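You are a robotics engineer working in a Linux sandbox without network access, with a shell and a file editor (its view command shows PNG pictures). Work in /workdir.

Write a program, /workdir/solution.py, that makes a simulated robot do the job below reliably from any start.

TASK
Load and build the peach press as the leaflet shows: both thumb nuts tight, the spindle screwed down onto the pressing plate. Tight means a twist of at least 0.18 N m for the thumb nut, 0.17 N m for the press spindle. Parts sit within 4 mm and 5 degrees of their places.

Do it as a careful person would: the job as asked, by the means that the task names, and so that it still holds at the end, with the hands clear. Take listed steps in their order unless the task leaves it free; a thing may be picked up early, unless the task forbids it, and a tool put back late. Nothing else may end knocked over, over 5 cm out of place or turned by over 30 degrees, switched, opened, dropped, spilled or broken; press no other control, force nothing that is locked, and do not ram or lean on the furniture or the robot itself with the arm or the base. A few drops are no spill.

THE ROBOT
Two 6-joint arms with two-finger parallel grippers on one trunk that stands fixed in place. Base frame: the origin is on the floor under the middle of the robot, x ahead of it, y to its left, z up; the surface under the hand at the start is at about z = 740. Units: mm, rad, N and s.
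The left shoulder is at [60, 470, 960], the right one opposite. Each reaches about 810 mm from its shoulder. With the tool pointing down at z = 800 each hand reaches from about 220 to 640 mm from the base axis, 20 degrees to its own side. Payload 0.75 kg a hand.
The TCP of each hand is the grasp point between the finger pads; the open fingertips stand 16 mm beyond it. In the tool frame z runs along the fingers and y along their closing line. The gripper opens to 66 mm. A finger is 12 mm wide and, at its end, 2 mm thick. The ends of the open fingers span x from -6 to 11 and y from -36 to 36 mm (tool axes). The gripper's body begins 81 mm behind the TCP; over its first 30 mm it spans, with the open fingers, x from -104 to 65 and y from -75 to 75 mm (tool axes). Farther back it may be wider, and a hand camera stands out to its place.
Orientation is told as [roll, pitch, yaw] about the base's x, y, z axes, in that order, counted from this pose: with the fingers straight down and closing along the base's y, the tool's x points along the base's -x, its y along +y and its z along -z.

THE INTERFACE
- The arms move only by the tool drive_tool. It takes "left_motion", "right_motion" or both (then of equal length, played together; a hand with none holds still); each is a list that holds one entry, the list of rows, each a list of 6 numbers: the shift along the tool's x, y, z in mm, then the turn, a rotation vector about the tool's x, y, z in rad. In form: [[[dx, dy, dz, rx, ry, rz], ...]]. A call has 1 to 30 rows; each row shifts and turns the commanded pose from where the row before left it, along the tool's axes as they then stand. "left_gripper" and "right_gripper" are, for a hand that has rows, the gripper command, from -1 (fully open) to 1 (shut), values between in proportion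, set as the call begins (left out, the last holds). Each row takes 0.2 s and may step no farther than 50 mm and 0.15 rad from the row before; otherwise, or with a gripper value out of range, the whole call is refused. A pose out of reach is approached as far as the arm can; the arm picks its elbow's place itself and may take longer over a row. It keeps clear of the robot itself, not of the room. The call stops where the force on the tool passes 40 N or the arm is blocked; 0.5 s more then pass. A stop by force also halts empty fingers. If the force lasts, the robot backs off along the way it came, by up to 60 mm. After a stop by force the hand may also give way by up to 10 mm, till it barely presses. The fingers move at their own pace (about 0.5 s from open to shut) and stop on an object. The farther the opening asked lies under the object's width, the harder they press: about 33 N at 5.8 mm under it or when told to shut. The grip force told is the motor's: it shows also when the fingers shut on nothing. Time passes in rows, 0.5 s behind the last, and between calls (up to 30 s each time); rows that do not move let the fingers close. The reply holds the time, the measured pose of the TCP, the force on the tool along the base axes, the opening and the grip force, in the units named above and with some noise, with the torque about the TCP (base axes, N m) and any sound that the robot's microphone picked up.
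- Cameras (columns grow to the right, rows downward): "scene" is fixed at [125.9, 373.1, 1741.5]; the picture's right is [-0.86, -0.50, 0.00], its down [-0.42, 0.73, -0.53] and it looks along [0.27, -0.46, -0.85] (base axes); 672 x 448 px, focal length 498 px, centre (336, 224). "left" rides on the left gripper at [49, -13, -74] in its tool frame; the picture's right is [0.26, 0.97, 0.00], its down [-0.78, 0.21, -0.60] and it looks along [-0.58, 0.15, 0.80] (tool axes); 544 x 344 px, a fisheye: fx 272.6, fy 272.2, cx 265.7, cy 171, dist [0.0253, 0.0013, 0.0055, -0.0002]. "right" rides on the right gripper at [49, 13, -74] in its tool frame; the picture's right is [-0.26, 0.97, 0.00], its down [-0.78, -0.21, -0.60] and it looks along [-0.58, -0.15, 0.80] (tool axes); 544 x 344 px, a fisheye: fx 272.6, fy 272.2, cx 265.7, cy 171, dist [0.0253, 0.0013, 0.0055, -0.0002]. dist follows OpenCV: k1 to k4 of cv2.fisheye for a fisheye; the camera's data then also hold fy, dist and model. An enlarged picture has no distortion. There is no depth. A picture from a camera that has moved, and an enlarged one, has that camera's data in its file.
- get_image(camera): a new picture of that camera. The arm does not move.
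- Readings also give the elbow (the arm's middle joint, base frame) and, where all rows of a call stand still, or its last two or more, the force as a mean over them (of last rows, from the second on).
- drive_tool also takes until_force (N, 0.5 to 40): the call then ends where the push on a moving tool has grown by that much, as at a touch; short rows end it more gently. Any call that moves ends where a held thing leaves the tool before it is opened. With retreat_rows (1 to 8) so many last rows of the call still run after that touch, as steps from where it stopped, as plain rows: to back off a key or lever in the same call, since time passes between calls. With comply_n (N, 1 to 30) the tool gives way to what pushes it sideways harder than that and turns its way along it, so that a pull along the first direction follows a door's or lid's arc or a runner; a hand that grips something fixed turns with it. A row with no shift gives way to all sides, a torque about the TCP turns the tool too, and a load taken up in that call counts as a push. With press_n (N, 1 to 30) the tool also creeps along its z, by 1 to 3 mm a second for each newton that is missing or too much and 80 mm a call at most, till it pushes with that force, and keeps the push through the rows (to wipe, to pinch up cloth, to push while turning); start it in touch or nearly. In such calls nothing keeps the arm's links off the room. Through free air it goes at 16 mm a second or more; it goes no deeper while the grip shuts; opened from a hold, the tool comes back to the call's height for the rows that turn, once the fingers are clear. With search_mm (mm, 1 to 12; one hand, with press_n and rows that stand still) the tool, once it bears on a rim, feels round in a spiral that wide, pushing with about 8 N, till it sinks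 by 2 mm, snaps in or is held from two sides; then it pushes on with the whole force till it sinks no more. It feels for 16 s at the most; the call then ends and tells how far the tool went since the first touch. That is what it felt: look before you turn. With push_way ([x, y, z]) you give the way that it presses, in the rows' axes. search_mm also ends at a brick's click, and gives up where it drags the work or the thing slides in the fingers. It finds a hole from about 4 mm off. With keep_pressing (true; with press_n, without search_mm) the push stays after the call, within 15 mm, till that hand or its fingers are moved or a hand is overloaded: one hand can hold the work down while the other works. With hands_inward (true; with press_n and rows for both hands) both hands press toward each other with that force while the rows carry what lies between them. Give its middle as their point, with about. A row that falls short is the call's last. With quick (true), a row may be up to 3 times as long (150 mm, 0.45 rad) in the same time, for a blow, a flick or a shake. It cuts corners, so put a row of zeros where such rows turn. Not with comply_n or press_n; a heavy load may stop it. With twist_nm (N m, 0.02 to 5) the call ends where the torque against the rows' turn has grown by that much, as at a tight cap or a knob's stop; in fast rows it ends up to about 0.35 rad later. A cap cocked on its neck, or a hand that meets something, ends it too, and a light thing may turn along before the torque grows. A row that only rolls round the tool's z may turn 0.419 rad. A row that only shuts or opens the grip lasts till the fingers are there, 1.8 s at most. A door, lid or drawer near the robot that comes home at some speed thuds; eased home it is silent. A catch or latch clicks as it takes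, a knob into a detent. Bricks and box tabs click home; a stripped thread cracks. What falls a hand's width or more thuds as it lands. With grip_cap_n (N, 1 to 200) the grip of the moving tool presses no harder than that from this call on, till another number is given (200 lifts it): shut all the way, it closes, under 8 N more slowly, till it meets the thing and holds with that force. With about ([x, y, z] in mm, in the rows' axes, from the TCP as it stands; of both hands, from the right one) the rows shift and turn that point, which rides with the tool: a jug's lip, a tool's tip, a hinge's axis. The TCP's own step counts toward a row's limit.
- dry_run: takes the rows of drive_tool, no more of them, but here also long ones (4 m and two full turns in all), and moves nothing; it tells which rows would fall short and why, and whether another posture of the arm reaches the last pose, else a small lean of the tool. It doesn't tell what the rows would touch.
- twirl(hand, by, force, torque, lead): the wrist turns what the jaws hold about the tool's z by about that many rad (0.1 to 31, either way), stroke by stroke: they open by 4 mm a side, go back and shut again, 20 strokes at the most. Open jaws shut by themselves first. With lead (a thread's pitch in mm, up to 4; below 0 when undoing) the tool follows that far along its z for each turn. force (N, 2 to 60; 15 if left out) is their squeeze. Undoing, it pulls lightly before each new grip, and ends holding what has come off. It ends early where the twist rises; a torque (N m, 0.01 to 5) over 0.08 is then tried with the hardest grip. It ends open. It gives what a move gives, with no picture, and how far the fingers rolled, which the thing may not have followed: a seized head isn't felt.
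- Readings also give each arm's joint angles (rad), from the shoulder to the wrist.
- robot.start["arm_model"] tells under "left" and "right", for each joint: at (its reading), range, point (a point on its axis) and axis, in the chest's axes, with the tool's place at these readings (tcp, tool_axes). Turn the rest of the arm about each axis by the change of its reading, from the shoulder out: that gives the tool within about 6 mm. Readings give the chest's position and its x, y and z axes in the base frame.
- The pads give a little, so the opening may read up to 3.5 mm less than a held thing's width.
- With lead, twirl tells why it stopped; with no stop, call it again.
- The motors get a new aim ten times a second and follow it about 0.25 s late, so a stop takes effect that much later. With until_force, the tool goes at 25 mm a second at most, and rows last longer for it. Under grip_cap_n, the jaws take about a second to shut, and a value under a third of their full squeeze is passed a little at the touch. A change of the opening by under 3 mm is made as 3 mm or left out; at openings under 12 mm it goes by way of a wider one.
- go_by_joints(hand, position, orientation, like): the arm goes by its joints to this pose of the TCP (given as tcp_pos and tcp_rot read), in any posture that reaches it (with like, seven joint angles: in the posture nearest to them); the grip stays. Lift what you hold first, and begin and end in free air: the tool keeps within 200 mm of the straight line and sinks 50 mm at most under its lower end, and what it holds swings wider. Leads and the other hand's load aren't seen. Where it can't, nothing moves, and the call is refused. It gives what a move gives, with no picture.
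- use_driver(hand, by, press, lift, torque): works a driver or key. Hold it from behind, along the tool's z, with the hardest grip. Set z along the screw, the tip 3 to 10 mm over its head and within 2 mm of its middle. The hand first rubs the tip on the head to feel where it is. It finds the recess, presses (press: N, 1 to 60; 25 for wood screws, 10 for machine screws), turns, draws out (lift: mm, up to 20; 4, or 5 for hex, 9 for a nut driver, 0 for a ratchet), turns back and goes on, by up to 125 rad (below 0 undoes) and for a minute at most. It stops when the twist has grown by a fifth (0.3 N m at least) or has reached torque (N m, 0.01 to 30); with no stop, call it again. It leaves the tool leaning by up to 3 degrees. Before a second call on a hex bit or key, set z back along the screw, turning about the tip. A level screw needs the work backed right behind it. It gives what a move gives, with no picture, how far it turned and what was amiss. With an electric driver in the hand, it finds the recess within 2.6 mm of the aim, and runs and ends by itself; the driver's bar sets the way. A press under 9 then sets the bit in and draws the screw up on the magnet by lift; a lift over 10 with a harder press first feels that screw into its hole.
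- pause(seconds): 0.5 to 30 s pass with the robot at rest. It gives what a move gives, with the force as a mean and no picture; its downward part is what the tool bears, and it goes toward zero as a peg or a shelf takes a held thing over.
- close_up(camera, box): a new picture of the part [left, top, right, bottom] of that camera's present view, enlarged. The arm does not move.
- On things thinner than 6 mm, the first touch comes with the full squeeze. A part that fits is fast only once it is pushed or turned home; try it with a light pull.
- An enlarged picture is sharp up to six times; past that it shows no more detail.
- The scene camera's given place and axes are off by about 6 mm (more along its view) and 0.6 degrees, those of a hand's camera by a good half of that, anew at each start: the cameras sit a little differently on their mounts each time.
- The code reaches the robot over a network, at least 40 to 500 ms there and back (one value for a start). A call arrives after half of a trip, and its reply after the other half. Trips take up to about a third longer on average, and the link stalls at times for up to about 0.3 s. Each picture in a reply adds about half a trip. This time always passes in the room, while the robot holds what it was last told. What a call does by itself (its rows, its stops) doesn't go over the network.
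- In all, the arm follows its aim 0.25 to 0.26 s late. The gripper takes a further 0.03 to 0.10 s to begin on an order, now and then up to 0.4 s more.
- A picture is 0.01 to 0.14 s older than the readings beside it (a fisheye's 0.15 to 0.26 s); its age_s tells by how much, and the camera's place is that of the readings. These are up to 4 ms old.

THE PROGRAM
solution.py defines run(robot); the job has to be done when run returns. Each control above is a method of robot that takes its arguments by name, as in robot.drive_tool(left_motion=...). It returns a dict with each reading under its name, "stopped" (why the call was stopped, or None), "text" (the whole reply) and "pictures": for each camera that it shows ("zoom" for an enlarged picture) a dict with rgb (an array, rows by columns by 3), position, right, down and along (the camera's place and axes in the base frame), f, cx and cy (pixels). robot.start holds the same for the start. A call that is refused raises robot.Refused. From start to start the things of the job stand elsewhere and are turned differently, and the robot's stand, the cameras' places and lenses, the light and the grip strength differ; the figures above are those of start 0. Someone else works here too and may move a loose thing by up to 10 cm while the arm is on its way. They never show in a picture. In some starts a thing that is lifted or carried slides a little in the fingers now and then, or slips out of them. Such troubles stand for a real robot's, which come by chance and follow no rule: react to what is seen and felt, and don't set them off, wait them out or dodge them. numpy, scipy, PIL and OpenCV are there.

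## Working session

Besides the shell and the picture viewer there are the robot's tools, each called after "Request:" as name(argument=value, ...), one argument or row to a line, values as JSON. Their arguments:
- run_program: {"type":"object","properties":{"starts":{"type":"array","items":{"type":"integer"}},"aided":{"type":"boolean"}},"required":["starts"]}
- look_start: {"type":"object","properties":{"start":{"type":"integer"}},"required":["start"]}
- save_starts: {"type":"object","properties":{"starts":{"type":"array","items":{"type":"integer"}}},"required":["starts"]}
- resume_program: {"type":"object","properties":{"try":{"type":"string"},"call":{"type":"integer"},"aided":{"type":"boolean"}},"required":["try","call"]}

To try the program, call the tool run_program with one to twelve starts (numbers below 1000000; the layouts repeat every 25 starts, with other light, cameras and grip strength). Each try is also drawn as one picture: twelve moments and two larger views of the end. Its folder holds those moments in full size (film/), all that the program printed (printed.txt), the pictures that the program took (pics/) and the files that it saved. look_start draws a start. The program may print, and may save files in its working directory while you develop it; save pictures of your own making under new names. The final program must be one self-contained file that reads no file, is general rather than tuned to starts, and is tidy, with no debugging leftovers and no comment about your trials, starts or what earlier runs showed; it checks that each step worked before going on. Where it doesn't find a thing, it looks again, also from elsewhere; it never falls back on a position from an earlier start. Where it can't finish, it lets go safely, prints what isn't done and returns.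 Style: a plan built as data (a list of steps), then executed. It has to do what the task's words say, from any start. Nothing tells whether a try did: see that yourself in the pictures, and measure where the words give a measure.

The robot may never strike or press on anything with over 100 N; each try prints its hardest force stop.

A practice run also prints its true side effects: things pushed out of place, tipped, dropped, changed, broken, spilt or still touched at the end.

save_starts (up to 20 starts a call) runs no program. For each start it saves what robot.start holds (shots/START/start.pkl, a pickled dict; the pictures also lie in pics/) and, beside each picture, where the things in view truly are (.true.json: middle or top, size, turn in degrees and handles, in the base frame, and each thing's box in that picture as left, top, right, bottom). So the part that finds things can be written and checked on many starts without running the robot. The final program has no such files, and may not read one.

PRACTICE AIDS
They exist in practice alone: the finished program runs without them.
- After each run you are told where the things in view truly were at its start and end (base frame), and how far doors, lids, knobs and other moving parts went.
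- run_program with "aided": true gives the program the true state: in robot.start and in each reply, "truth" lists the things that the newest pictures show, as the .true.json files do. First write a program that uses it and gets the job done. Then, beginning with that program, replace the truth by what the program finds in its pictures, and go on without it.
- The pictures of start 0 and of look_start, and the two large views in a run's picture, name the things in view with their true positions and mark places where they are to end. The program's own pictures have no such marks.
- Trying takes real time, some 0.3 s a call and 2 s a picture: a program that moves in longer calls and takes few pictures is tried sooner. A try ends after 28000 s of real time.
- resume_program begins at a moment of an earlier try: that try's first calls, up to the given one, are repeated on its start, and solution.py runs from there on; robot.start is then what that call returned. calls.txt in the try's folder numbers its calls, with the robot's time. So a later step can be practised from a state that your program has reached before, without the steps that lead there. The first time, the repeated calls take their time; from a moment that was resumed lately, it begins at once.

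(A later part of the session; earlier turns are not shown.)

```bash
cd /workdir && cat src/a_geometry.py src/b_shapes.py src/b_parts.py
```

```text
"""Builds the peach press with two arms, guided by the hand cameras.

Units are mm, rad and N. A pose is a 4x4 matrix; most functions also take stacks of them.
"""
from dataclasses import dataclass, field
from functools import cached_property

import cv2
import numpy as np
from scipy.optimize import least_squares
from scipy.spatial.transform import Rotation

TABLE = 740.0
DEG = np.pi / 180


class Trouble(Exception):
    """A step did not go as planned."""


class Slipped(Trouble):
    """The held thing is gone from the fingers."""


# ---------------------------------------------------------------- poses

def shift(x=0.0, y=0.0, z=0.0):
    offset = np.stack(np.broadcast_arrays(x, y, z), -1)
    pose = np.tile(np.eye(4), offset.shape[:-1] + (1, 1))
    pose[..., :3, 3] = offset
    return pose


def turn(axis, angle):
    i, j = {'x': (1, 2), 'y': (2, 0), 'z': (0, 1)}[axis]
    pose = np.tile(np.eye(4), np.shape(angle) + (1, 1))
    pose[..., i, i] = pose[..., j, j] = np.cos(angle)
    pose[..., j, i] = np.sin(angle)
    pose[..., i, j] = -np.sin(angle)
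    return pose


def pose_of(step):
    """The pose for a shift and a rotation vector, six numbers."""
    step = np.asarray(step, float)
    pose = shift(step[..., 0], step[..., 1], step[..., 2])
    pose[..., :3, :3] = Rotation.from_rotvec(step[..., 3:]).as_matrix()
    return pose


def step_of(pose):
    return np.concatenate([pose[..., :3, 3], Rotation.from_matrix(pose[..., :3, :3]).as_rotvec()], -1)


def invert(pose):
    return np.linalg.inv(pose)


def carry(pose, points):
    """Points (n, 3) given in a frame, expressed in the frame's parent."""
    return points @ np.swapaxes(pose[..., :3, :3], -1, -2) + pose[..., None, :3, 3]


def length(vectors):
    return np.linalg.norm(vectors, axis=-1)


def unit(vectors):
    return vectors / np.maximum(length(vectors), 1e-9)[..., None]


def heading(vector):
    return np.arctan2(vector[..., 1], vector[..., 0])


def wrap(angle, period=2 * np.pi):
    return (angle + period / 2) % period - period / 2


def lean(pose):
    """The angle between a frame's z and the vertical."""
    return np.arccos(np.clip(pose[..., 2, 2], -1, 1))


def grid(*axes):
    """Every combination of the values, one flat array for each axis."""
    return [values.ravel() for values in np.meshgrid(*axes, indexing='ij')]


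def between(start, end, count):
    """Poses on the straight way from start (left out) to end."""
    steps = np.linspace(0, 1, count + 1)[1:, None] * step_of(invert(start) @ end)
    return start @ pose_of(steps)


DOWN = turn('y', np.pi)


def pointing(azimuth, tilt, spin=0.0):
    """Fingers tilted out of the vertical toward an azimuth, then rolled about themselves."""
    return turn('z', azimuth) @ turn('y', -tilt) @ DOWN @ turn('z', spin)


# ---------------------------------------------------------------- kinematics

SHOULDERS = {'left': np.array([60.0, 470.0, 960.0]), 'right': np.array([60.0, -470.0, 960.0])}
ELBOW_OFFSET, UPPER_ARM, FOREARM, HAND = 60.0, 300.0, 300.0, 199.75
# The ranges in use keep off the joints' stops, the stretched elbow and the straight wrist.
JOINT_LOW = np.array([-2.0, -1.2, 0.45, -2.9, 0.2, -2.95])
JOINT_HIGH = np.array([2.0, 1.19, 2.9, 2.9, 2.12, 2.95])


def arm_frames(root, joints):
    """The poses of elbow and tool, for an arm whose shoulder has the pose `root`."""
    q = np.moveaxis(joints, -1, 0)
    elbow = root @ turn('z', q[0]) @ turn('y', q[1]) @ shift(ELBOW_OFFSET, 0, UPPER_ARM) @ turn('y', q[2])
    tool = elbow @ shift(z=FOREARM) @ turn('z', q[3]) @ turn('y', q[4]) @ turn('z', q[5]) @ shift(z=HAND)
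    return elbow, tool


def arm_joints(root, tool):
    """The joint angles for a tool pose, elbow up; the arm is stretched toward what is too far."""
    tool = invert(root) @ tool
    wrist = tool[..., :3, 3] - HAND * tool[..., :3, 2]
    upper, crank = np.hypot(ELBOW_OFFSET, UPPER_ARM), np.arctan2(ELBOW_OFFSET, UPPER_ARM)
    bend = np.arccos(np.clip((length(wrist) ** 2 - upper ** 2 - FOREARM ** 2) / (2 * upper * FOREARM), -1, 1))
    slope = (np.arctan2(length(wrist[..., :2]), wrist[..., 2])
             - np.arctan2(FOREARM * np.sin(bend), upper + FOREARM * np.cos(bend)))
    rest = np.swapaxes(turn('z', heading(wrist)) @ turn('y', slope + bend), -1, -2) @ tool
    return np.stack([heading(wrist), slope - crank, bend + crank, heading(rest[..., :3, 2]), lean(rest),
                     np.arctan2(rest[..., 2, 1], -rest[..., 2, 0])], -1)


def joint_margin(joints):
    """How far the nearest joint is from the end of its range; below zero it is beyond."""
    return np.minimum(joints - JOINT_LOW, JOINT_HIGH - joints).min(-1)


# ---------------------------------------------------------------- shapes

def circle(radius, z, x=0.0):
    """Points on a level circle, with their tangents: (n, 2, 3)."""
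    angle = np.linspace(0, 2 * np.pi, int(np.clip(2 * radius, 14, 56)), endpoint=False)
    cos, sin, zero = np.cos(angle), np.sin(angle), 0 * angle
    return np.stack([np.c_[x + radius * cos, radius * sin, z + zero], np.c_[-sin, cos, zero]], 1)


def segment(start, end, spacing=5.0):
    start, end = np.array(start, float), np.array(end, float)
    count = int(np.clip(length(end - start) / spacing, 2, 24))
    share = (np.arange(count)[:, None] + 0.5) / count
    return np.stack([start + share * (end - start), np.tile(unit(end - start), (count, 1))], 1)


def corner_distance(*gaps):
    """The signed distance to a convex body from the distances to its faces."""
    return np.sqrt(sum(np.maximum(gap, 0) ** 2 for gap in gaps)) + np.minimum(np.maximum.reduce(gaps), 0)


class Bore:
    """An upright round hole, given as (radius, z) from below; a blind one has a floor."""

    def __init__(self, *profile, x=0.0, blind=False):
        self.radii, self.heights = np.array(profile, float).T
        self.x, self.blind = x, blind

    def outside(self, points):
        return np.hypot(points[..., 0] - self.x, points[..., 1]) - np.interp(points[..., 2], self.heights, self.radii)

    def depth(self, points):
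        inside = -self.outside(points)
        return np.minimum(inside, points[..., 2] - self.heights[0]) if self.blind else inside

    def creases(self):
        return [circle(radius, z, self.x) for radius, z in zip(self.radii, self.heights)]


class Round(Bore):
    """An upright turned body, given as (radius, z) from below."""

    def __init__(self, *profile, x=0.0, bores=()):
        super().__init__(*profile, x=x)
        self.bores = bores

    def distance(self, points):
        z = points[..., 2]
        return corner_distance(self.outside(points), np.maximum(self.heights[0] - z, z - self.heights[-1]))

    def flanks(self, eye):
        """The lines along which the wall turns away from the eye."""
        toward, lines = eye[:2] - [self.x, 0], []
        for (r0, r1), (z0, z1) in zip(zip(self.radii, self.radii[1:]), zip(self.heights, self.heights[1:])):
            cosine = (r0 + (r1 - r0) / (z1 - z0) * (eye[2] - z0)) / max(length(toward), 1e-6)
            if z1 - z0 > 4 and abs(cosine) < 0.9:
                for angle in heading(toward) + np.array([1, -1]) * np.arccos(cosine):
                    ends = [(self.x + r * np.cos(angle), r * np.sin(angle), z) for r, z in ((r0, z0), (r1, z1))]
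                    lines.append(segment(*ends, spacing=3.0))
        return lines


class Block:
    def __init__(self, low, high, bores=()):
        self.low, self.high, self.bores = np.array(low, float), np.array(high, float), bores

    def distance(self, points):
        return corner_distance(*np.moveaxis(np.maximum(self.low - points, points - self.high), -1, 0))

    def creases(self):
        corners = np.array(grid(*zip(self.low, self.high))).T
        return [segment(a, b) for a in corners for b in corners if (b > a).sum() == 1 and (b >= a).all()]

    def flanks(self, eye):
        return []


class Placed:
    """A whole shape as one solid of a larger one."""
    bores = ()

    def __init__(self, shape, pose):
        self.shape, self.pose, self.inverse = shape, pose, invert(pose)

    def moved(self, line):
        return np.stack([carry(self.pose, line[:, 0]), line[:, 1] @ self.pose[:3, :3].T], 1)

    def distance(self, points):
        return self.shape.distance(carry(self.inverse, points))

    def creases(self):
        return [self.moved(self.shape.creases)]

    def flanks(self, eye):
        eye = carry(self.inverse, eye[None])[0]
        return [self.moved(line) for solid in self.shape.solids for line in solid.flanks(eye)]


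@dataclass(eq=False)
class Shape:
    """What a thing looks like and the room it takes.

    It looks the same again after a turn of `symmetry` about its z (0: after any turn). It lies on the
    table in one of its `rests`, or leans out of that by about `wobble`.
    """
    solids: list
    marks: list = field(default_factory=list)
    paints: dict = field(default_factory=dict)
    symmetry: float = 0.0
    rests: list = field(default_factory=lambda: [shift()])
    wobble: float = 0.006

    def distance(self, points):
        return np.minimum.reduce([np.maximum.reduce([solid.distance(points)] + [b.depth(points) for b in solid.bores])
                                  for solid in self.solids])

    @cached_property
    def creases(self):
        bodies = self.solids + [bore for solid in self.solids for bore in solid.bores]
        return np.vstack([line for body in bodies for line in body.creases()] + self.marks)

    @cached_property
    def middle(self):
        return (self.creases[:, 0].min(0) + self.creases[:, 0].max(0)) / 2

    @cached_property
    def radius(self):
        return length(self.creases[:, 0] - self.middle).max()

    def hides(self, points, eye, start=0.0):
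        """Which of the points the eye cannot see for this shape."""
        ways, far = unit(eye - points), length(eye - points)
        along, hidden = np.full(len(points), start), np.zeros(len(points), bool)
        for _ in range(40):
            gap = self.distance(points + along[:, None] * ways)
            hidden |= gap < -0.08
            along = np.minimum(along + np.maximum(0.8 * gap, 0.4 + 0.03 * along), far)
            if (hidden | (along > np.minimum(far - 1, 400))).all():
                break
        return hidden

    def outline(self, eye):
        """The edges that the eye sees, as points and tangents."""
        edges = np.vstack([self.creases] + [line for solid in self.solids for line in solid.flanks(eye)])
        return edges[~self.hides(edges[:, 0], eye, 0.4)]


@dataclass(eq=False)
class Thing:
    name: str
    shape: Shape
    pose: np.ndarray = None

    @property
    def middle(self):
        return carry(self.pose, self.shape.middle[None])[0]

    def distance(self, points):
        return self.shape.distance(carry(invert(self.pose), points))

    def hides(self, points, eye):
        ways = unit(points - eye)
        near = length(np.cross(self.middle - eye, ways)) < self.shape.radius
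        near &= length(points - eye) > length(self.middle - eye) - self.shape.radius
        if near.any():
            frame = invert(self.pose)
            near[near] = self.shape.hides(carry(frame, points[near]), carry(frame, eye[None])[0], 1.0)
        return near


#SHAPES
def around(radius, z, count=10):
    angle = np.linspace(0, 2 * np.pi, count, endpoint=False)
    return np.c_[radius * np.cos(angle), radius * np.sin(angle), z + 0 * angle]


def spots(xs, ys, z):
    return np.array(grid(xs, ys, [z]), float).T


POST_X, BASE_TOP, RECESS_FLOOR, POST_TOP, STUD_TOP = 78.0, 17.3, 12.3, 115.0, 143.0
POSTS = (-POST_X, POST_X)
PEDESTAL, DISH_FLOOR = 20.0, 4.0

BASE = Shape([Block((-100, -65, 0), (100, 65, BASE_TOP),
                    [Bore((48.7, RECESS_FLOOR), (48.7, 16), (50, BASE_TOP), blind=True)])]
             + [Round((8, BASE_TOP), (8, POST_TOP), x=x) for x in POSTS]
             + [Round((4, POST_TOP), (4, STUD_TOP - 1), (3, STUD_TOP), x=x) for x in POSTS],
             paints={'green': spots((-94, -60, -20, 20, 60, 94), (-59, -30, 30, 59), BASE_TOP)}, symmetry=np.pi)
PAN = Shape([Round((46.5, 0), (56, 27), bores=[Bore((46.7, 5), (54.8, 27), blind=True)]),
             Round((4, 5), (4, 10), (2.5, 12))],
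            paints={'grey': np.vstack([around(38, 5), around(18, 5, 5)])})
DRAIN = Shape([Round((28, 0), (28, 7.6), bores=[Bore((4.6, 6.4), (5.8, 7.6))])],
              paints={'slate': np.vstack([around(26, 7.6), around(9, 7.6, 4)])}, rests=[shift(z=PEDESTAL), shift()])
RING = Shape([Round((24.5, 0), (26.1, 8), (24.5, 16), bores=[Bore((9, 16))])], [circle(11.5, 16)],
             paints={'peach': np.vstack([around(21, 16), around(15, 16, 5)])}, rests=[shift(z=DISH_FLOOR), shift()])
DIVIDER = Shape([Round((28, 1), (28, 3.8), (27, 5))], paints={'white': np.vstack([around(23, 5), around(8, 5, 4)])},
                rests=[shift(z=PEDESTAL), shift()])
SLEEVE = Shape([Round((32.5, 0), (32.5, 65.6), bores=[Bore((29.5, 0), (29.5, 64.3), (31, 66))])])
PRESSER = Shape([Round((28.1, 0), (28.1, 5.2), (26.7, 6.8)), Round((11, 6.8), (11, 34.1)), Round((8.8, 34.1), (8.8, 37))],
                paints={'brown': around(20, 6.8), 'grey': around(4, 37, 4)}, rests=[shift(z=PEDESTAL), shift()])
BAR = Shape([Block((-94, -15, 0), (94, 15, 16), [Bore((5.4, 16), x=x) for x in POSTS] + [Bore((7.4, 16))])],
            [circle(12.4, 16)], paints={'green': spots((-89, -62, -42, -22, 22, 42, 62, 89), (-9, 9), 16)},
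            symmetry=np.pi, wobble=0.18)
NUT = Shape([Round((9, 0), (9, 5.4)), Round((15, 5.4), (15, 16.5), (14.5, 17), bores=[Bore((4.4, 16.3), (4.9, 17))])],
            paints={'brass': around(10, 17, 8)})
SPINDLE = Shape([Round((2, 0), (4.1, 3), (4.1, 16)), Round((5.5, 16), (5.5, 61)), Round((23.8, 61), (23.8, 78))],
                paints={'red': np.vstack([around(19, 65, 7), around(19, 74, 7)])}, wobble=0.1,
                rests=[shift(-50, 0, 3.5) @ turn('y', 71 * DEG), shift(-50, 0, 28) @ turn('y', 90 * DEG),
                       shift(z=78) @ DOWN])
DISH = Shape([Block((-80, -45, 0), (80, 45, DISH_FLOOR))]
             + [Block((-80, y, DISH_FLOOR), (80, y + 5, 7)) for y in (-45, 40)]
             + [Block((x, -45, DISH_FLOOR), (x + 5, 45, 7)) for x in (-80, 75)],
             paints={'grey': np.vstack([spots((-70, 0, 70), (-30, 0, 30), DISH_FLOOR)])}, symmetry=np.pi)
BOARD = Shape([Block((-125, -40, 0), (125, 40, 9))] + [Round((20, 9), (20, PEDESTAL), x=x) for x in (-85, 0, 85)],
              paints={'brown': spots((-119, -43, 43, 119), (-33, -20, 20, 33), 9)}, symmetry=np.pi)
REST = Shape([Block((-130, -25, 0), (130, 25, 5)), Block((80, -25, 5), (130, 25, 40), [Bore((7, 40), x=105)])]
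             + [Block((x - 4.7, -25, 5), (x + 4.7, 25, 15.3)) for x in (-80, 20)],
             paints={'brown': np.vstack([spots((-120, -95, -60, -30, 0, 45), (-17, 17), 5),
                                         spots((88, 122), (-17, 17), 40)])}, symmetry=2 * np.pi)
# The leaflet faces the robot to within 40 degrees.
LEAFLET = Shape([Block((-210, 0, -1), (210, 297, 0))], symmetry=80 * DEG, wobble=0.01,
                paints={'grey': spots(range(-200, 201, 40), (9, 50, 100, 160), 0),
                        'wood': np.vstack([spots(range(-200, 201, 40), [-10], 20), spots((-226, 226), (5, 20), 0)])},
                rests=[turn('z', -130 * DEG) @ turn('x', 63 * DEG)])
```

```bash
cd /workdir && cat src/c_colours.py src/c_vision.py
```

```text
# The ranges of redness, blueness and brightness, counted from those of the table.
COLOURS = {'green': ((-0.9, -0.28), (0.0, 0.25), (-1.4, 0.1)),
           'white': ((-0.3, -0.09), (0.17, 0.45), (-0.15, 1.0)),
           'grey': ((-0.3, -0.09), (0.17, 0.45), (-0.7, 1.0)),
           'slate': ((-0.22, -0.07), (0.15, 0.35), (-1.8, -0.55)),
           'peach': ((-0.05, 0.3), (-1.7, -0.3), (-0.3, 0.9)),
           'brass': ((-0.15, 0.22), (-1.4, -0.35), (-0.9, 0.7)),
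           'red': ((0.55, 1.5), (-0.25, 0.3), (-1.4, 0.3)),
           'brown': ((0.08, 0.22), (-0.22, 0.05), (-0.8, 0.15)),
           'wood': ((-0.06, 0.09), (-0.15, 0.1), (-0.8, 0.45))}
FINGER_CORNERS = np.array([(x, y, z) for z, low, high, thick in ((16, -3, 8, 2), (0, -8, 13, 9), (-29, -21, 22, 22),
                                                                 (-48, -28, 28, 28))
                           for x in (low, high) for y in (0, thick)], float)

# ---------------------------------------------------------------- seeing

DIRECTIONS = 8
#COLOURS


class View:
    """An enlarged picture from a hand camera, with the arm's state when it was taken."""

    def __init__(self, picture, arm):
        self.rgb, self.arm, self.opening = picture['rgb'], arm, arm.opening
        self.focal, self.centre = picture['f'], np.array([picture['cx'], picture['cy']])
        self.size = np.array(self.rgb.shape[1::-1])
        self.joints, self.paints = arm.joints, {}

    @property
    def tool(self):
        return self.arm.tool(self.joints)

    @property
    def pose(self):
        return self.tool @ self.arm.mount

    @property
    def eye(self):
        return self.pose[:3, 3]

    def project(self, points):
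        """The pixels of points in the camera's frame."""
        return points[..., :2] * (self.focal / np.maximum(points[..., 2:], 5.0)) + self.centre

    def sample(self, picture, pixels, *layer):
        column, row = np.moveaxis(np.clip(pixels + 0.5, 0, self.size - 1).astype(np.int32), -1, 0)
        return picture[(*layer, row, column)]

    def shows(self, pose, shape):
        seen = carry(invert(self.pose) @ pose, shape.creases[::5, 0])
        return (self.sample(self.free, self.project(seen)) & (seen[:, 2] > 20)).mean() > 0.6

    @cached_property
    def free(self):
        """Where the picture is not covered by the fingers; its border counts as covered."""
        free = np.pad(np.ones(self.size[::-1] - 8, np.uint8), 4)
        for side in (-1, 1):
            corners = FINGER_CORNERS * [1, side, 1] + [0, side * self.opening / 2, 0]
            hull = cv2.convexHull(self.project(carry(invert(self.arm.mount), corners)).astype(np.int32))
            cv2.fillConvexPoly(free, hull, 0)
            cv2.polylines(free, [hull], True, 0, int(self.focal * self.arm.mount_doubt / 45) + 3)
        return free > 0

    @cached_property
    def tones(self):
        return cv2.GaussianBlur(np.log(self.rgb.astype(np.float32) + 50), (0, 0), 0.9)

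    @cached_property
    def edge_gaps(self):
        """For each direction of edge, every pixel's distance to the nearest such edge."""
        smooth = cv2.GaussianBlur(self.tones, (0, 0), 0.7)
        dx, dy = cv2.Sobel(smooth, -1, 1, 0) / 8, cv2.Sobel(smooth, -1, 0, 1) / 8
        xx, xy, yy = (dx * dx).sum(2), (dx * dy).sum(2), (dy * dy).sum(2)
        strength, angle = np.sqrt(xx + yy), np.arctan2(2 * xy, xx - yy) / 2
        faint = 1e4 * np.clip(3 * np.median(strength), 0.008, 0.02)
        across = [(1e4 * strength * part(angle)).astype(np.int16) for part in (np.cos, np.sin)]
        edges = cv2.Canny(*across, faint, 1.5 * faint, L2gradient=True) > 0
        return np.array([cv2.distanceTransform((~edges | (np.abs(wrap(angle - way, np.pi)) > 0.33)).astype(np.uint8),
                                               cv2.DIST_L2, 3) for way in np.arange(DIRECTIONS) * np.pi / DIRECTIONS])

    @cached_property
    def colours(self):
        """Redness, blueness and brightness, as logarithms."""
        red, green, blue = np.moveaxis(np.log(cv2.GaussianBlur(self.rgb, (0, 0), 1.0).astype(np.float32) + 4), 2, 0)
        return np.dstack([red - green, blue - green, np.maximum(red, green)])

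    def edge_match(self, pixels, normals, width):
        """How close each pixel is to an edge across its normal, from 0 to 1."""
        ways = np.round(heading(normals) * (DIRECTIONS / np.pi)).astype(np.int32) % DIRECTIONS
        return np.maximum(1 - (self.sample(self.edge_gaps, pixels, ways) / width) ** 2, 0)

    def paint(self, name):
        """How well each pixel has a named colour, from 0 to 1."""
        if name not in self.paints:
            low, high = np.array(COLOURS[name], np.float32).T
            colours = self.colours - self.arm.table_colour
            beyond = np.maximum(low - colours, colours - high) / np.float32([0.05, 0.08, 0.3])
            self.paints[name] = np.clip(1 - beyond.max(2), 0, 1)
        return self.paints[name]

    def nearest_edges(self, pixels, normals, reach):
        """How far along the normals the likeliest edges lie, and how strong they are."""
        offsets = np.arange(-reach - 1.5, reach + 1.6, 0.5)
        lines = pixels[:, None] + offsets[:, None] * normals[:, None]
        tones = sum(cv2.remap(self.tones, (lines + aside * normals[:, None, ::-1] * [1, -1]).astype(np.float32), None,
                              cv2.INTER_LINEAR, borderMode=cv2.BORDER_REPLICATE) for aside in (-1.5, 0, 1.5)) / 3
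        slope, offsets = length(tones[:, 2:] - tones[:, :-2]), offsets[2:-2]
        before, peak, after = slope[:, :-2], slope[:, 1:-1], slope[:, 2:]
        merit = ((peak > before) & (peak >= after)) * np.minimum(peak, 0.09) * np.exp(-(offsets / reach) ** 2)
        best = np.arange(len(pixels)), merit.argmax(1)
        fraction = (before - after)[best] / np.minimum((before - 2 * peak + after)[best], -1e-6)
        return offsets[best[1]] + 0.25 * np.clip(fraction, -1, 1), np.where(merit[best] > 0, peak[best], 0)


class Sketch:
    """The edges and coloured spots of a shape that a view should show with the shape near a pose."""

    def __init__(self, view, shape, pose, others=()):
        self.view, self.from_base = view, invert(view.pose)
        eye = view.eye
        local_eye = carry(invert(pose), eye[None])[0]

        def shown(points):
            world = carry(pose, points)
            seen = view.sample(view.free, view.project(carry(self.from_base, world)))
            for other in others:
                seen &= ~other.hides(world, eye)
            return seen

        edges = shape.outline(local_eye)
        seen = shown(edges[:, 0])
        self.edges, self.share = edges[seen], seen.mean()
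        self.spots = [(name, marks[shown(marks)]) for name, marks in shape.paints.items()]

    def pixels(self, poses, points):
        return self.view.project(carry(self.from_base @ poses, points))

    def lines(self, poses, every=1):
        """The pixels of the edge points and the edges' normals there."""
        points, tangents = np.swapaxes(self.edges[::every], 0, 1)
        pixels = self.pixels(poses, points)
        return pixels, (self.pixels(poses, points + 0.1 * tangents) - pixels)[..., ::-1] * [-1, 1]

    def edge_score(self, poses, width, every=1):
        matches = self.view.edge_match(*self.lines(poses, every), width)
        return matches.sum(-1) / max(matches.shape[-1], 1)

    def paint_score(self, poses):
        scores = [self.view.sample(self.view.paint(name), self.pixels(poses, marks)).mean(-1)
                  for name, marks in self.spots if len(marks)]
        return np.mean(scores, 0) if scores else np.ones(poses.shape[:-2])

    def match(self, pose, reach):
        """Pairs the edge points with edges in the picture; gives the weighted misses for any pose."""
        pixels, normals = self.lines(pose)
        normals = unit(normals)
        offsets, strength = self.view.nearest_edges(pixels, normals, reach)
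        found = pixels + offsets[:, None] * normals
        weights = np.sqrt(np.clip((strength - 0.008) / 0.06, 0, 1))
        return lambda poses: ((self.pixels(poses, self.edges[:, 0]) - found) * normals).sum(-1) * weights


@dataclass
class Fit:
    pose: np.ndarray
    edges: float = 0.0
    paint: float = 0.0
    share: float = 0.0

    @property
    def merit(self):
        return self.edges * (0.4 + 0.6 * self.paint) * min(1.0, 0.4 + self.share)


def fit(view, shape, guess, spread, others=()):
    """The pose near a guess at which a shape best matches a view.

    `spread` is the doubt in the guess: three shifts and three turns along the base's axes.
    """
    spread = np.maximum(np.array(spread, float), 1e-5)
    pivot = shift(*carry(guess, shape.middle[None])[0])
    random = np.random.default_rng(0)

    def posed(steps):
        return pivot @ pose_of(steps * spread) @ invert(pivot) @ guess

    sketch = Sketch(view, shape, guess, others)
    if len(sketch.edges) < 16:
        return Fit(guess)
    slope = (sketch.pixels(posed(1e-3 * np.eye(6)), sketch.edges[:, 0]) - sketch.pixels(guess, sketch.edges[:, 0])) / 1e-3
    effect = np.einsum('inu,jnu->ij', slope, slope) / len(sketch.edges)
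    blur = np.sqrt(np.trace(effect) / 3)
    steps = np.vstack([np.zeros(6), random.normal(size=(int(np.clip(300 * blur, 600, 5000)), 6))])
    while blur > 0.8:
        poses = posed(steps)
        merit = (sketch.edge_score(poses, 1.5 + 0.35 * blur, len(sketch.edges) // (60 if blur > 4 else 140) + 1)
                 + 0.7 * sketch.paint_score(poses) - 0.004 * (steps ** 2).sum(1))
        parents = steps[np.argsort(-merit)[:30]]
        if blur > 5:
            sketch = Sketch(view, shape, posed(parents[0]), others)
            if len(sketch.edges) < 16:
                return Fit(guess)
        blur *= 0.7
        scatter = np.linalg.cholesky(np.linalg.inv(effect / (0.3 * blur) ** 2 + 6 * np.eye(6)))
        steps = np.vstack([parents, np.repeat(parents, 18, 0) + random.normal(size=(540, 6)) @ scatter.T])
    step = steps[0]
    for reach in (3.5, 2.5, 2.0):
        sketch = Sketch(view, shape, posed(step), others)
        if len(sketch.edges) < 16:
            return Fit(guess)
        misses = sketch.match(posed(step), reach)
        for _ in range(4):
            miss = misses(posed(step))
            slope = (misses(posed(step + 1e-3 * np.eye(6))) - miss) / 1e-3
            weighted = slope * 0.5 / (1 + (miss / 0.6) ** 2)
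            step = step - np.linalg.solve(weighted @ slope.T + np.eye(6), weighted @ miss + step)
    pose = posed(step)
    return Fit(pose, sketch.edge_score(pose, 2.5), sketch.paint_score(pose), sketch.share)



def table_colour(views):
    """The colour of the wood as a camera shows it; other colours are told from it."""
    colours = np.vstack([view.colours[view.free][::23] for view in views])
    warmth = colours[:, 0] - colours[:, 1]
    return np.median(colours[(warmth > 0.2) & (warmth < 1.0) & (colours[:, 2] > 4.3)], 0)


def likely_poses(view, shape, low, high, count):
    """The poses on a patch of the table at which the colours and upper edges of a shape suit a view best."""
    spacing = np.clip(shape.radius / 10, 2.0, 14.0)
    places = shift(*grid(*(np.arange(a, b, spacing) for a, b in zip(low, high))), TABLE)[:, :3, 3]
    to_camera = invert(view.pose)
    seen = carry(to_camera, places)
    margin = view.focal * (0.5 * shape.radius + 15) / np.maximum(seen[:, 2:], 20)
    inside = (seen[:, 2] > 30) & (np.abs(view.project(seen) - view.size / 2) < view.size / 2 + margin).all(1)
    places, seen, found = places[inside], seen[inside].astype(np.float32), []

    def pixels(chosen, pose, points):
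        return view.project(seen[chosen, None] + (carry(pose, points) @ to_camera[:3, :3].T).astype(np.float32))

    def mean(values, where):
        shown = view.sample(view.free, where)
        return (values * shown).sum(1) / np.maximum(shown.sum(1), 0.45 * shown.shape[1])

    for rest in shape.rests if len(places) else ():
        edges = shape.outline(carry(invert(rest), np.array([[0, 0, 3000.0]]))[0])
        points, tangents = np.swapaxes(edges[::len(edges) // 70 + 1], 0, 1)
        sweep = shape.symmetry or 2 * np.pi * (0.1 < lean(rest) < 3)
        for pose in turn('z', np.arange(0, sweep + 1e-3, 1.3 * spacing / shape.radius)) @ rest:
            chosen, paint = np.arange(len(places)), np.ones(len(places))
            for name, marks in shape.paints.items():
                where = pixels(chosen, pose, marks)
                paint = paint * mean(view.sample(view.paint(name), where), where)
                best = np.argsort(-paint)[:300 if sweep else 4000]
                chosen, paint = chosen[best], paint[best]
            where = pixels(chosen, pose, points)
            normals = (pixels(chosen, pose, points + 0.3 * tangents) - where)[..., ::-1] * [-1, 1]
            width = 1 + 0.9 * spacing * view.focal / seen[chosen, 2:]
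            score = mean(view.edge_match(where, normals, width), where) * (0.15 + 0.85 * paint)
            found += [(score[i], shift(*places[chosen[i]]) @ pose) for i in np.argsort(-score)[:6 if sweep else 80]]
    distinct = []
    for score, pose in sorted(found, key=lambda entry: -entry[0]):
        if len(distinct) < count and all(length(pose[:3, 3] - other[:3, 3]) > 4 * spacing for _, other in distinct):
            distinct.append((score, pose))
    return distinct
```

```bash
cd /workdir && cat src/d_arm.py src/e_room.py
```

```text
# ---------------------------------------------------------------- the arms

OPEN = 66.0
FRICTION_BAND = np.array([0.15, 1.1, 0.35, 0.2, 0.2, 0.28]) * DEG
FINE_JOINTS = np.array([[0, 0, 0, 1, 1, 1], [1, 0, 0, 1, 1, 1], [0, 0, 1, 1, 1, 1], [1, 0, 1, 1, 1, 1], [1, 1, 1, 1, 1, 1]])
GAIN, SLACK = 0.8, 0.5
ERROR_SIZES = np.array([np.array([1.2, 0.4, 0.4, 3.0, 1.6, 2.0]) * DEG,
                        [5.0, 2.0, 1.0, 0.4 * DEG, 0.4 * DEG, 0.0],
                        [3.0, 3.0, 3.5, 0.25 * DEG, 0.25 * DEG, 0.25 * DEG]])


def camera_pose(picture):
    pose = shift(*picture['position'])
    axes = np.array([picture['right'], picture['down'], picture['along']], float).T
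    pose[:3, :3] = Rotation.from_matrix(axes).as_matrix()
    return pose


class Arm:
    """One arm with its gripper and camera. Joints are as read, poses are the calibrated ones."""

    def __init__(self, robot, side):
        self.robot, self.side, self.shoulder = robot, side, SHOULDERS[side]
        self.lens = robot.start['pictures'][side]
        self.root = self.given_root = shift(*self.shoulder)
        self.errors, self.offsets = np.zeros(18), np.zeros(6)
        self.read(robot.start)
        self.given_mount = invert(self.tool()) @ camera_pose(self.lens)
        self.mount, self.mount_doubt = self.given_mount, 6.0
        self.table_colour = None
        self.held, self.in_hand = None, None
        self.aim = self.joints
        self.aim_known = False
        # How far the aim lies from the joints when their friction bears nothing.
        self.sag = np.array([0.0, -1.0, -0.2, 0.0, 0.0, 0.0]) * DEG

    def read(self, reply):
        tool = shift(*reply[self.side + '_tcp_pos'])
        tool[:3, :3] = Rotation.from_euler('xyz', reply[self.side + '_tcp_rot']).as_matrix()
        self.joints = arm_joints(self.given_root, tool @ DOWN)
        self.opening = reply[self.side + '_opening']
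        self.force = np.array(reply[self.side + '_ft_force'])
        self.torque = np.array(reply[self.side + '_ft_torque'])
        return reply

    def frames(self, joints):
        return arm_frames(self.root, joints + self.offsets)

    def tool(self, joints=None):
        return self.frames(self.joints if joints is None else joints)[1]

    def solve(self, tool):
        return arm_joints(self.root, tool) - self.offsets

    def correct(self, errors):
        """Takes on errors of the joints, the shoulder and the camera's mount, in units of ERROR_SIZES."""
        joints, root, mount = np.reshape(errors, (3, 6)) * ERROR_SIZES
        self.errors, self.offsets, self.root = np.array(errors), joints, self.given_root @ pose_of(root)
        self.mount = shift(*mount[:3]) @ self.given_mount @ pose_of(np.r_[0, 0, 0, mount[3:]])

    def look(self, points=None):
        """A picture, taken at rest, that holds the points; without points, a wide one of the table below."""
        for _ in range(4):
            before = self.tool()
            self.read(self.robot.pause(seconds=0.5))
            if length(before[:3, 3] - self.tool()[:3, 3]) < 0.8:
                break
        box = [116, 0, 416, 110] if points is None else self.box_around(points)
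        return View(self.robot.close_up(camera=self.side, box=box)['pictures']['zoom'], self)

    def box_around(self, points):
        seen = carry(invert(self.tool() @ self.mount), points)
        rays = np.clip(seen[:, :2] / np.maximum(seen[:, 2:], 10), -1.1, 1.1)
        middle, half = (rays.min(0) + rays.max(0)) / 2, max(np.ptp(rays, axis=0).max() / 2, 0.17)
        ends = middle + np.array([[-half, 0], [half, 0]])
        angle = np.arctan(length(ends))[:, None]
        bent = angle * (1 + sum(k * angle ** (2 * i + 2) for i, k in enumerate(self.lens['dist'])))
        pixels = unit(ends) * bent * [self.lens['f'], self.lens['fy']] + [self.lens['cx'], self.lens['cy']]
        height, width = self.lens['rgb'].shape[:2]
        row = int(np.clip(pixels[:, 1].mean(), 20, height - 20))
        return [int(np.clip(pixels[0, 0], 0, width - 60)), row - 20, int(np.clip(pixels[1, 0], 60, width)), row + 20]

    def take_aim(self):
        """Makes the commanded pose known again. The hand has to be in free air."""
        self.aim = self.joints + self.sag
        tool = arm_frames(self.given_root, self.aim)[1]
        angles = Rotation.from_matrix((tool @ DOWN)[:3, :3]).as_euler('xyz')
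        self.read(self.robot.go_by_joints(hand=self.side, position=tool[:3, 3].tolist(),
                                          orientation=angles.tolist()))
        self.aim_known = True

    def drive(self, aims, **options):
        """Commands one row for each set of joint angles; tells whether all of them ran."""
        for first in range(0, len(aims), 30):
            batch = np.vstack([self.aim, aims[first:first + 30]])
            tools = arm_frames(self.given_root, batch)[1]
            rows = np.round(step_of(invert(tools[:-1]) @ tools[1:]), 7).tolist()
            reply = self.read(self.robot.drive_tool(**{self.side + '_motion': [rows]}, **options))
            self.aim = batch[-1]
            if reply['stopped'] or any('out of reach' in key for key in reply):
                self.aim, self.aim_known = self.joints, False
                if self.held and 'left the tool' in str(reply['stopped']):
                    raise Slipped(f'the {self.drop().name} slipped out of the fingers')
                return False
        return True

    def drop(self):
        """Stops counting the held thing as part of the hand."""
        thing, self.held = self.held, None
        thing.pose = self.tool() @ self.in_hand
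        return thing

    def relax(self):
        """Takes the push off whatever the hand touches."""
        self.drive(np.array([(self.aim + self.joints + self.sag) / 2, self.joints + self.sag]))

    def grip(self, opening, squeeze=200.0):
        command = {self.side + '_gripper': float(np.clip(1 - 2 * opening / OPEN, -1, 1))}
        self.drive(np.array([self.aim] * (1 if squeeze > 30 else 8)), grip_cap_n=squeeze, **command)

    def roll(self, angle, feed=0.0, stride=0.4, **options):
        """Turns the tool about its z, while it goes forward by `feed` mm."""
        share = np.linspace(0, 1, int(abs(angle) / stride) + 2)[1:]
        tools = arm_frames(self.given_root, self.aim)[1] @ shift(z=share * feed) @ turn('z', share * angle)
        return self.drive(arm_joints(self.given_root, tools), **options)

    def twist(self):
        """The torque that opposes a forward roll, with the wrist's friction in it."""
        return -self.torque @ self.tool()[:3, 2]

    def follow(self, path, pace=30.0, **options):
        """Runs through joint angles at about `pace` mm a row, leading each joint by its friction."""
        path = np.vstack([self.joints, path])
        moving = np.clip(np.diff(path, axis=0) / (0.05 * DEG), -1, 1)
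        aims = np.vstack([self.aim, path[1:] + self.sag + moving * FRICTION_BAND])
        tools = arm_frames(self.given_root, aims)[1]
        steps = step_of(invert(tools[:-1]) @ tools[1:])
        spent = np.cumsum(np.r_[0, np.maximum(length(steps[:, :3]), 300 * length(steps[:, 3:])) + 1e-6])
        marks = np.linspace(0, spent[-1], int(spent[-1] / pace) + 2)[1:]
        rows = np.stack([np.interp(marks, spent, column) for column in aims.T], -1)
        if not self.drive(np.vstack([rows, rows[-1]]), **options):
            return False
        sliding = (np.abs(moving[-1]) == 1) & (np.abs(path[-1] - path[len(path) * 2 // 3 - 1]) > FRICTION_BAND)
        self.sag += sliding * 0.6 * np.clip(path[-1] - self.joints, -0.7 * DEG, 0.7 * DEG)
        return True

    def straight(self, goal, pace=15.0, **options):
        """Moves the tool along a straight line."""
        step = step_of(invert(self.tool()) @ goal)
        count = int(max(length(step[:3]), 200 * length(step[3:])) / 10) + 1
        return self.follow(self.solve(between(self.tool(), goal, count)), pace, **options)

    def settle(self, goal, riding=np.eye(4), across=0.5, upright=1.0, spin=2 * DEG, tries=10):
        """Brings a frame that rides with the tool to the goal, by the lightest joints that can do it."""
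        scale = np.array([across, across, upright, 1.2 * DEG, 1.2 * DEG, spin])

        def miss(joints):
            now = self.tool(joints) @ riding
            return np.concatenate([goal[:3, 3] - now[..., :3, 3], step_of(goal @ invert(now))[..., 3:]], -1) / scale

        def size(error):
            return max(length(error[:2]), abs(error[2]), length(error[3:]))

        for _ in range(tries):
            error = miss(self.joints)
            if size(error) < 1 and abs(self.aim - self.joints - self.sag)[1] < FRICTION_BAND[1] / 2:
                return True
            slope = (error - miss(self.joints + 1e-4 * np.eye(6))).T / 1e-4
            for used in FINE_JOINTS:
                part = slope * used
                wanted = np.linalg.solve(part.T @ part + np.eye(6) / (3 * DEG) ** 2, part.T @ error)
                if size(error - part @ wanted) < 0.85:
                    break
            wanted *= min(1, 2 * DEG / np.abs(wanted).max())
            reversing = (wanted * (self.aim - self.joints - self.sag) < 0) & (np.abs(wanted) > 0.05 * DEG)
            aim = self.aim + GAIN * wanted + SLACK * reversing * np.sign(wanted) * FRICTION_BAND
            before, aim[1] = self.joints[1], self.joints[1] + wanted[1] + self.sag[1]
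            pulse = aim + np.sign(wanted) * FRICTION_BAND * (np.arange(6) == 1)
            if not self.drive(np.array([(self.aim + pulse) / 2, pulse, pulse, aim] if used[1] else [aim])):
                return False
            self.sag[1] += used[1] * 0.5 * np.clip(before + wanted[1] - self.joints[1], -DEG, DEG)
        return size(miss(self.joints)) < 1

# ---------------------------------------------------------------- room to move

def hand_spheres(opening):
    """Spheres (x, y, z, radius) that fill the gripper, with more to spare away from the tips."""
    spheres = [(0, 0, z, 33) for z in (-140, -170, -200)] + [(x, 0, -108, 32) for x in (-20, -60, -97)]
    spheres += [(x, y, -114, 24) for x in (-102, -84) for y in (-13, 13)]
    spheres += [(x, y, -83, 15) for x in (-9, 9) for y in range(-66, 67, 22)]
    spheres += [(48, y, -82, 20) for y in (-18, 0, 18)]
    for z, low, high, thick in ((14.5, -3, 8, 3), (11, -4.5, 9.5, 4.5), (6, -6, 11, 6.5), (0, -8, 13, 9), (-9, -12, 16, 13),
                                (-19, -16, 19, 18), (-31, -21, 22, 22), (-45, -27, 27, 27), (-60, -27, 27, 28)):
        spheres += [(x, side * (opening + thick) / 2, z, thick / 2) for side in (-1, 1)
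                    for x in (low + thick / 2, (low + high) / 2, high - thick / 2)]
    spheres = np.array(spheres, float)
    spheres[:, 3] += np.interp(spheres[:, 2], [-80, -20, 5], [4, 1.5, 0])
    return spheres


FOREARM_SPHERES = np.array([(0, 0, z, 34) for z in range(60, 301, 40)], float)


class Room:
    """The table and all that is known to stand on it."""

    def __init__(self):
        self.things = []
        self.front, self.right = 300.0, -610.0
        self.floor = TABLE + 265

    def others(self, *left_out):
        return [thing for thing in self.things if thing.pose is not None and thing not in left_out]

    def gaps(self, centres, radii, left_out=()):
        """For stacks of spheres, the least distance to the table, the wall and the things."""
        least = (np.minimum(centres[..., 2] - self.floor, centres[..., 1] - self.right + 20) - radii).min(-1)
        for thing in self.others(*left_out):
            near = length(centres - thing.middle) - radii < thing.shape.radius + 30
            if near.any():
                gap = np.full(near.shape, 30.0)
                gap[near] = thing.distance(centres[near]) - np.broadcast_to(radii, near.shape)[near]
                least = np.minimum(least, gap.min(-1))
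        return np.minimum(least, 30.0)

    def clearance(self, arm, joints, opening=None, left_out=()):
        """The least distance from the arm to anything else; with no opening given, the hand is taken as it is."""
        elbow, tool = arm.frames(joints)
        hand = hand_spheres(arm.opening if opening is None else opening)
        if opening is None and arm.held:
            load = carry(arm.in_hand, arm.held.shape.creases[::3, 0])
            hand, left_out = np.vstack([hand, np.c_[load, np.zeros(len(load))]]), [arm.held, *left_out]
        centres = np.concatenate([carry(tool, hand[:, :3]), carry(elbow, FOREARM_SPHERES[:, :3])], -2)
        return self.gaps(centres, np.r_[hand[:, 3], FOREARM_SPHERES[:, 3]], left_out)

    def way_up(self, arm, joints, extra):
        """The postures straight up from one, to `extra` mm over where the hand is in the open, if the arm can."""
        path = arm.solve(shift(z=np.arange(0, 241, 10)) @ arm.tool(joints))
        gaps = self.clearance(arm, path)
        fine = (joint_margin(path) > -0.1) & (gaps > min(gaps[0] - 1, 5))
        fine[1:] &= np.abs(np.diff(path, axis=0)).max(1) < 0.2
        fine[0] = True
        path, gaps = path[np.minimum.accumulate(fine)], gaps[np.minimum.accumulate(fine)]
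        return path[:np.argmax(np.minimum(gaps, 19)) + 1 + extra // 10]

    def arc(self, arm, start, goal):
        """A way through the joint angles, raised at the shoulder by as much as it takes to be clear."""
        share = np.linspace(0, 1, 61)[:, None]
        ends = self.clearance(arm, np.array([start, goal])) - 2
        for lift in np.array([0, 2, 4, 7, 10, 14, 20, 30, 42, 56]) * DEG:
            for wait in (0.0, 0.15, 0.25) if lift else (0.0,):
                progress = np.clip((share - wait) / (1 - 2 * wait), 0, 1)
                path = start + (goal - start) * (3 - 2 * progress) * progress ** 2
                path[:, 1:2] -= lift * np.sin(np.pi / 2 * np.minimum(4 * np.minimum(share, 1 - share), 1))
                places = arm.tool(path)[:, :3, 3]
                needed = np.minimum(ends[0] + 0.1 * length(places - places[0]),
                                    ends[1] + 0.1 * length(places - places[-1]))
                if path[:, 1].min() > JOINT_LOW[1] and (self.clearance(arm, path) >= np.minimum(needed, 22)).all():
                    return path[1:]
        return None

    def travel(self, arm, goal, must=True):
        """Takes the arm to a posture: straight up into the open, across, and straight down."""
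        for extra_up, extra_down in ((0, 0), (30, 30), (0, 80), (80, 0), (80, 80), (160, 160)):
            up, down = self.way_up(arm, arm.joints, extra_up), self.way_up(arm, goal, extra_down)[::-1]
            across = self.arc(arm, up[-1], down[0])
            if across is not None:
                break
        else:
            if must:
                raise Trouble(f'the {arm.side} arm has no clear way')
            return False
        for path, pace in ((up[1:], 15), (across, 30 if arm.held else 42), (down[1:], 12)):
            if path is across and not arm.aim_known:
                arm.take_aim()
            if len(path) and not arm.follow(path, pace):
                raise Trouble(f'the {arm.side} arm was stopped on its way')
        return True

    def park(self, arm):
        posture = arm.solve(shift(*arm.shoulder + [320, 0, 125]) @ DOWN)
        if np.abs(arm.joints - posture).max() > 0.1:
            self.travel(arm, posture)
```

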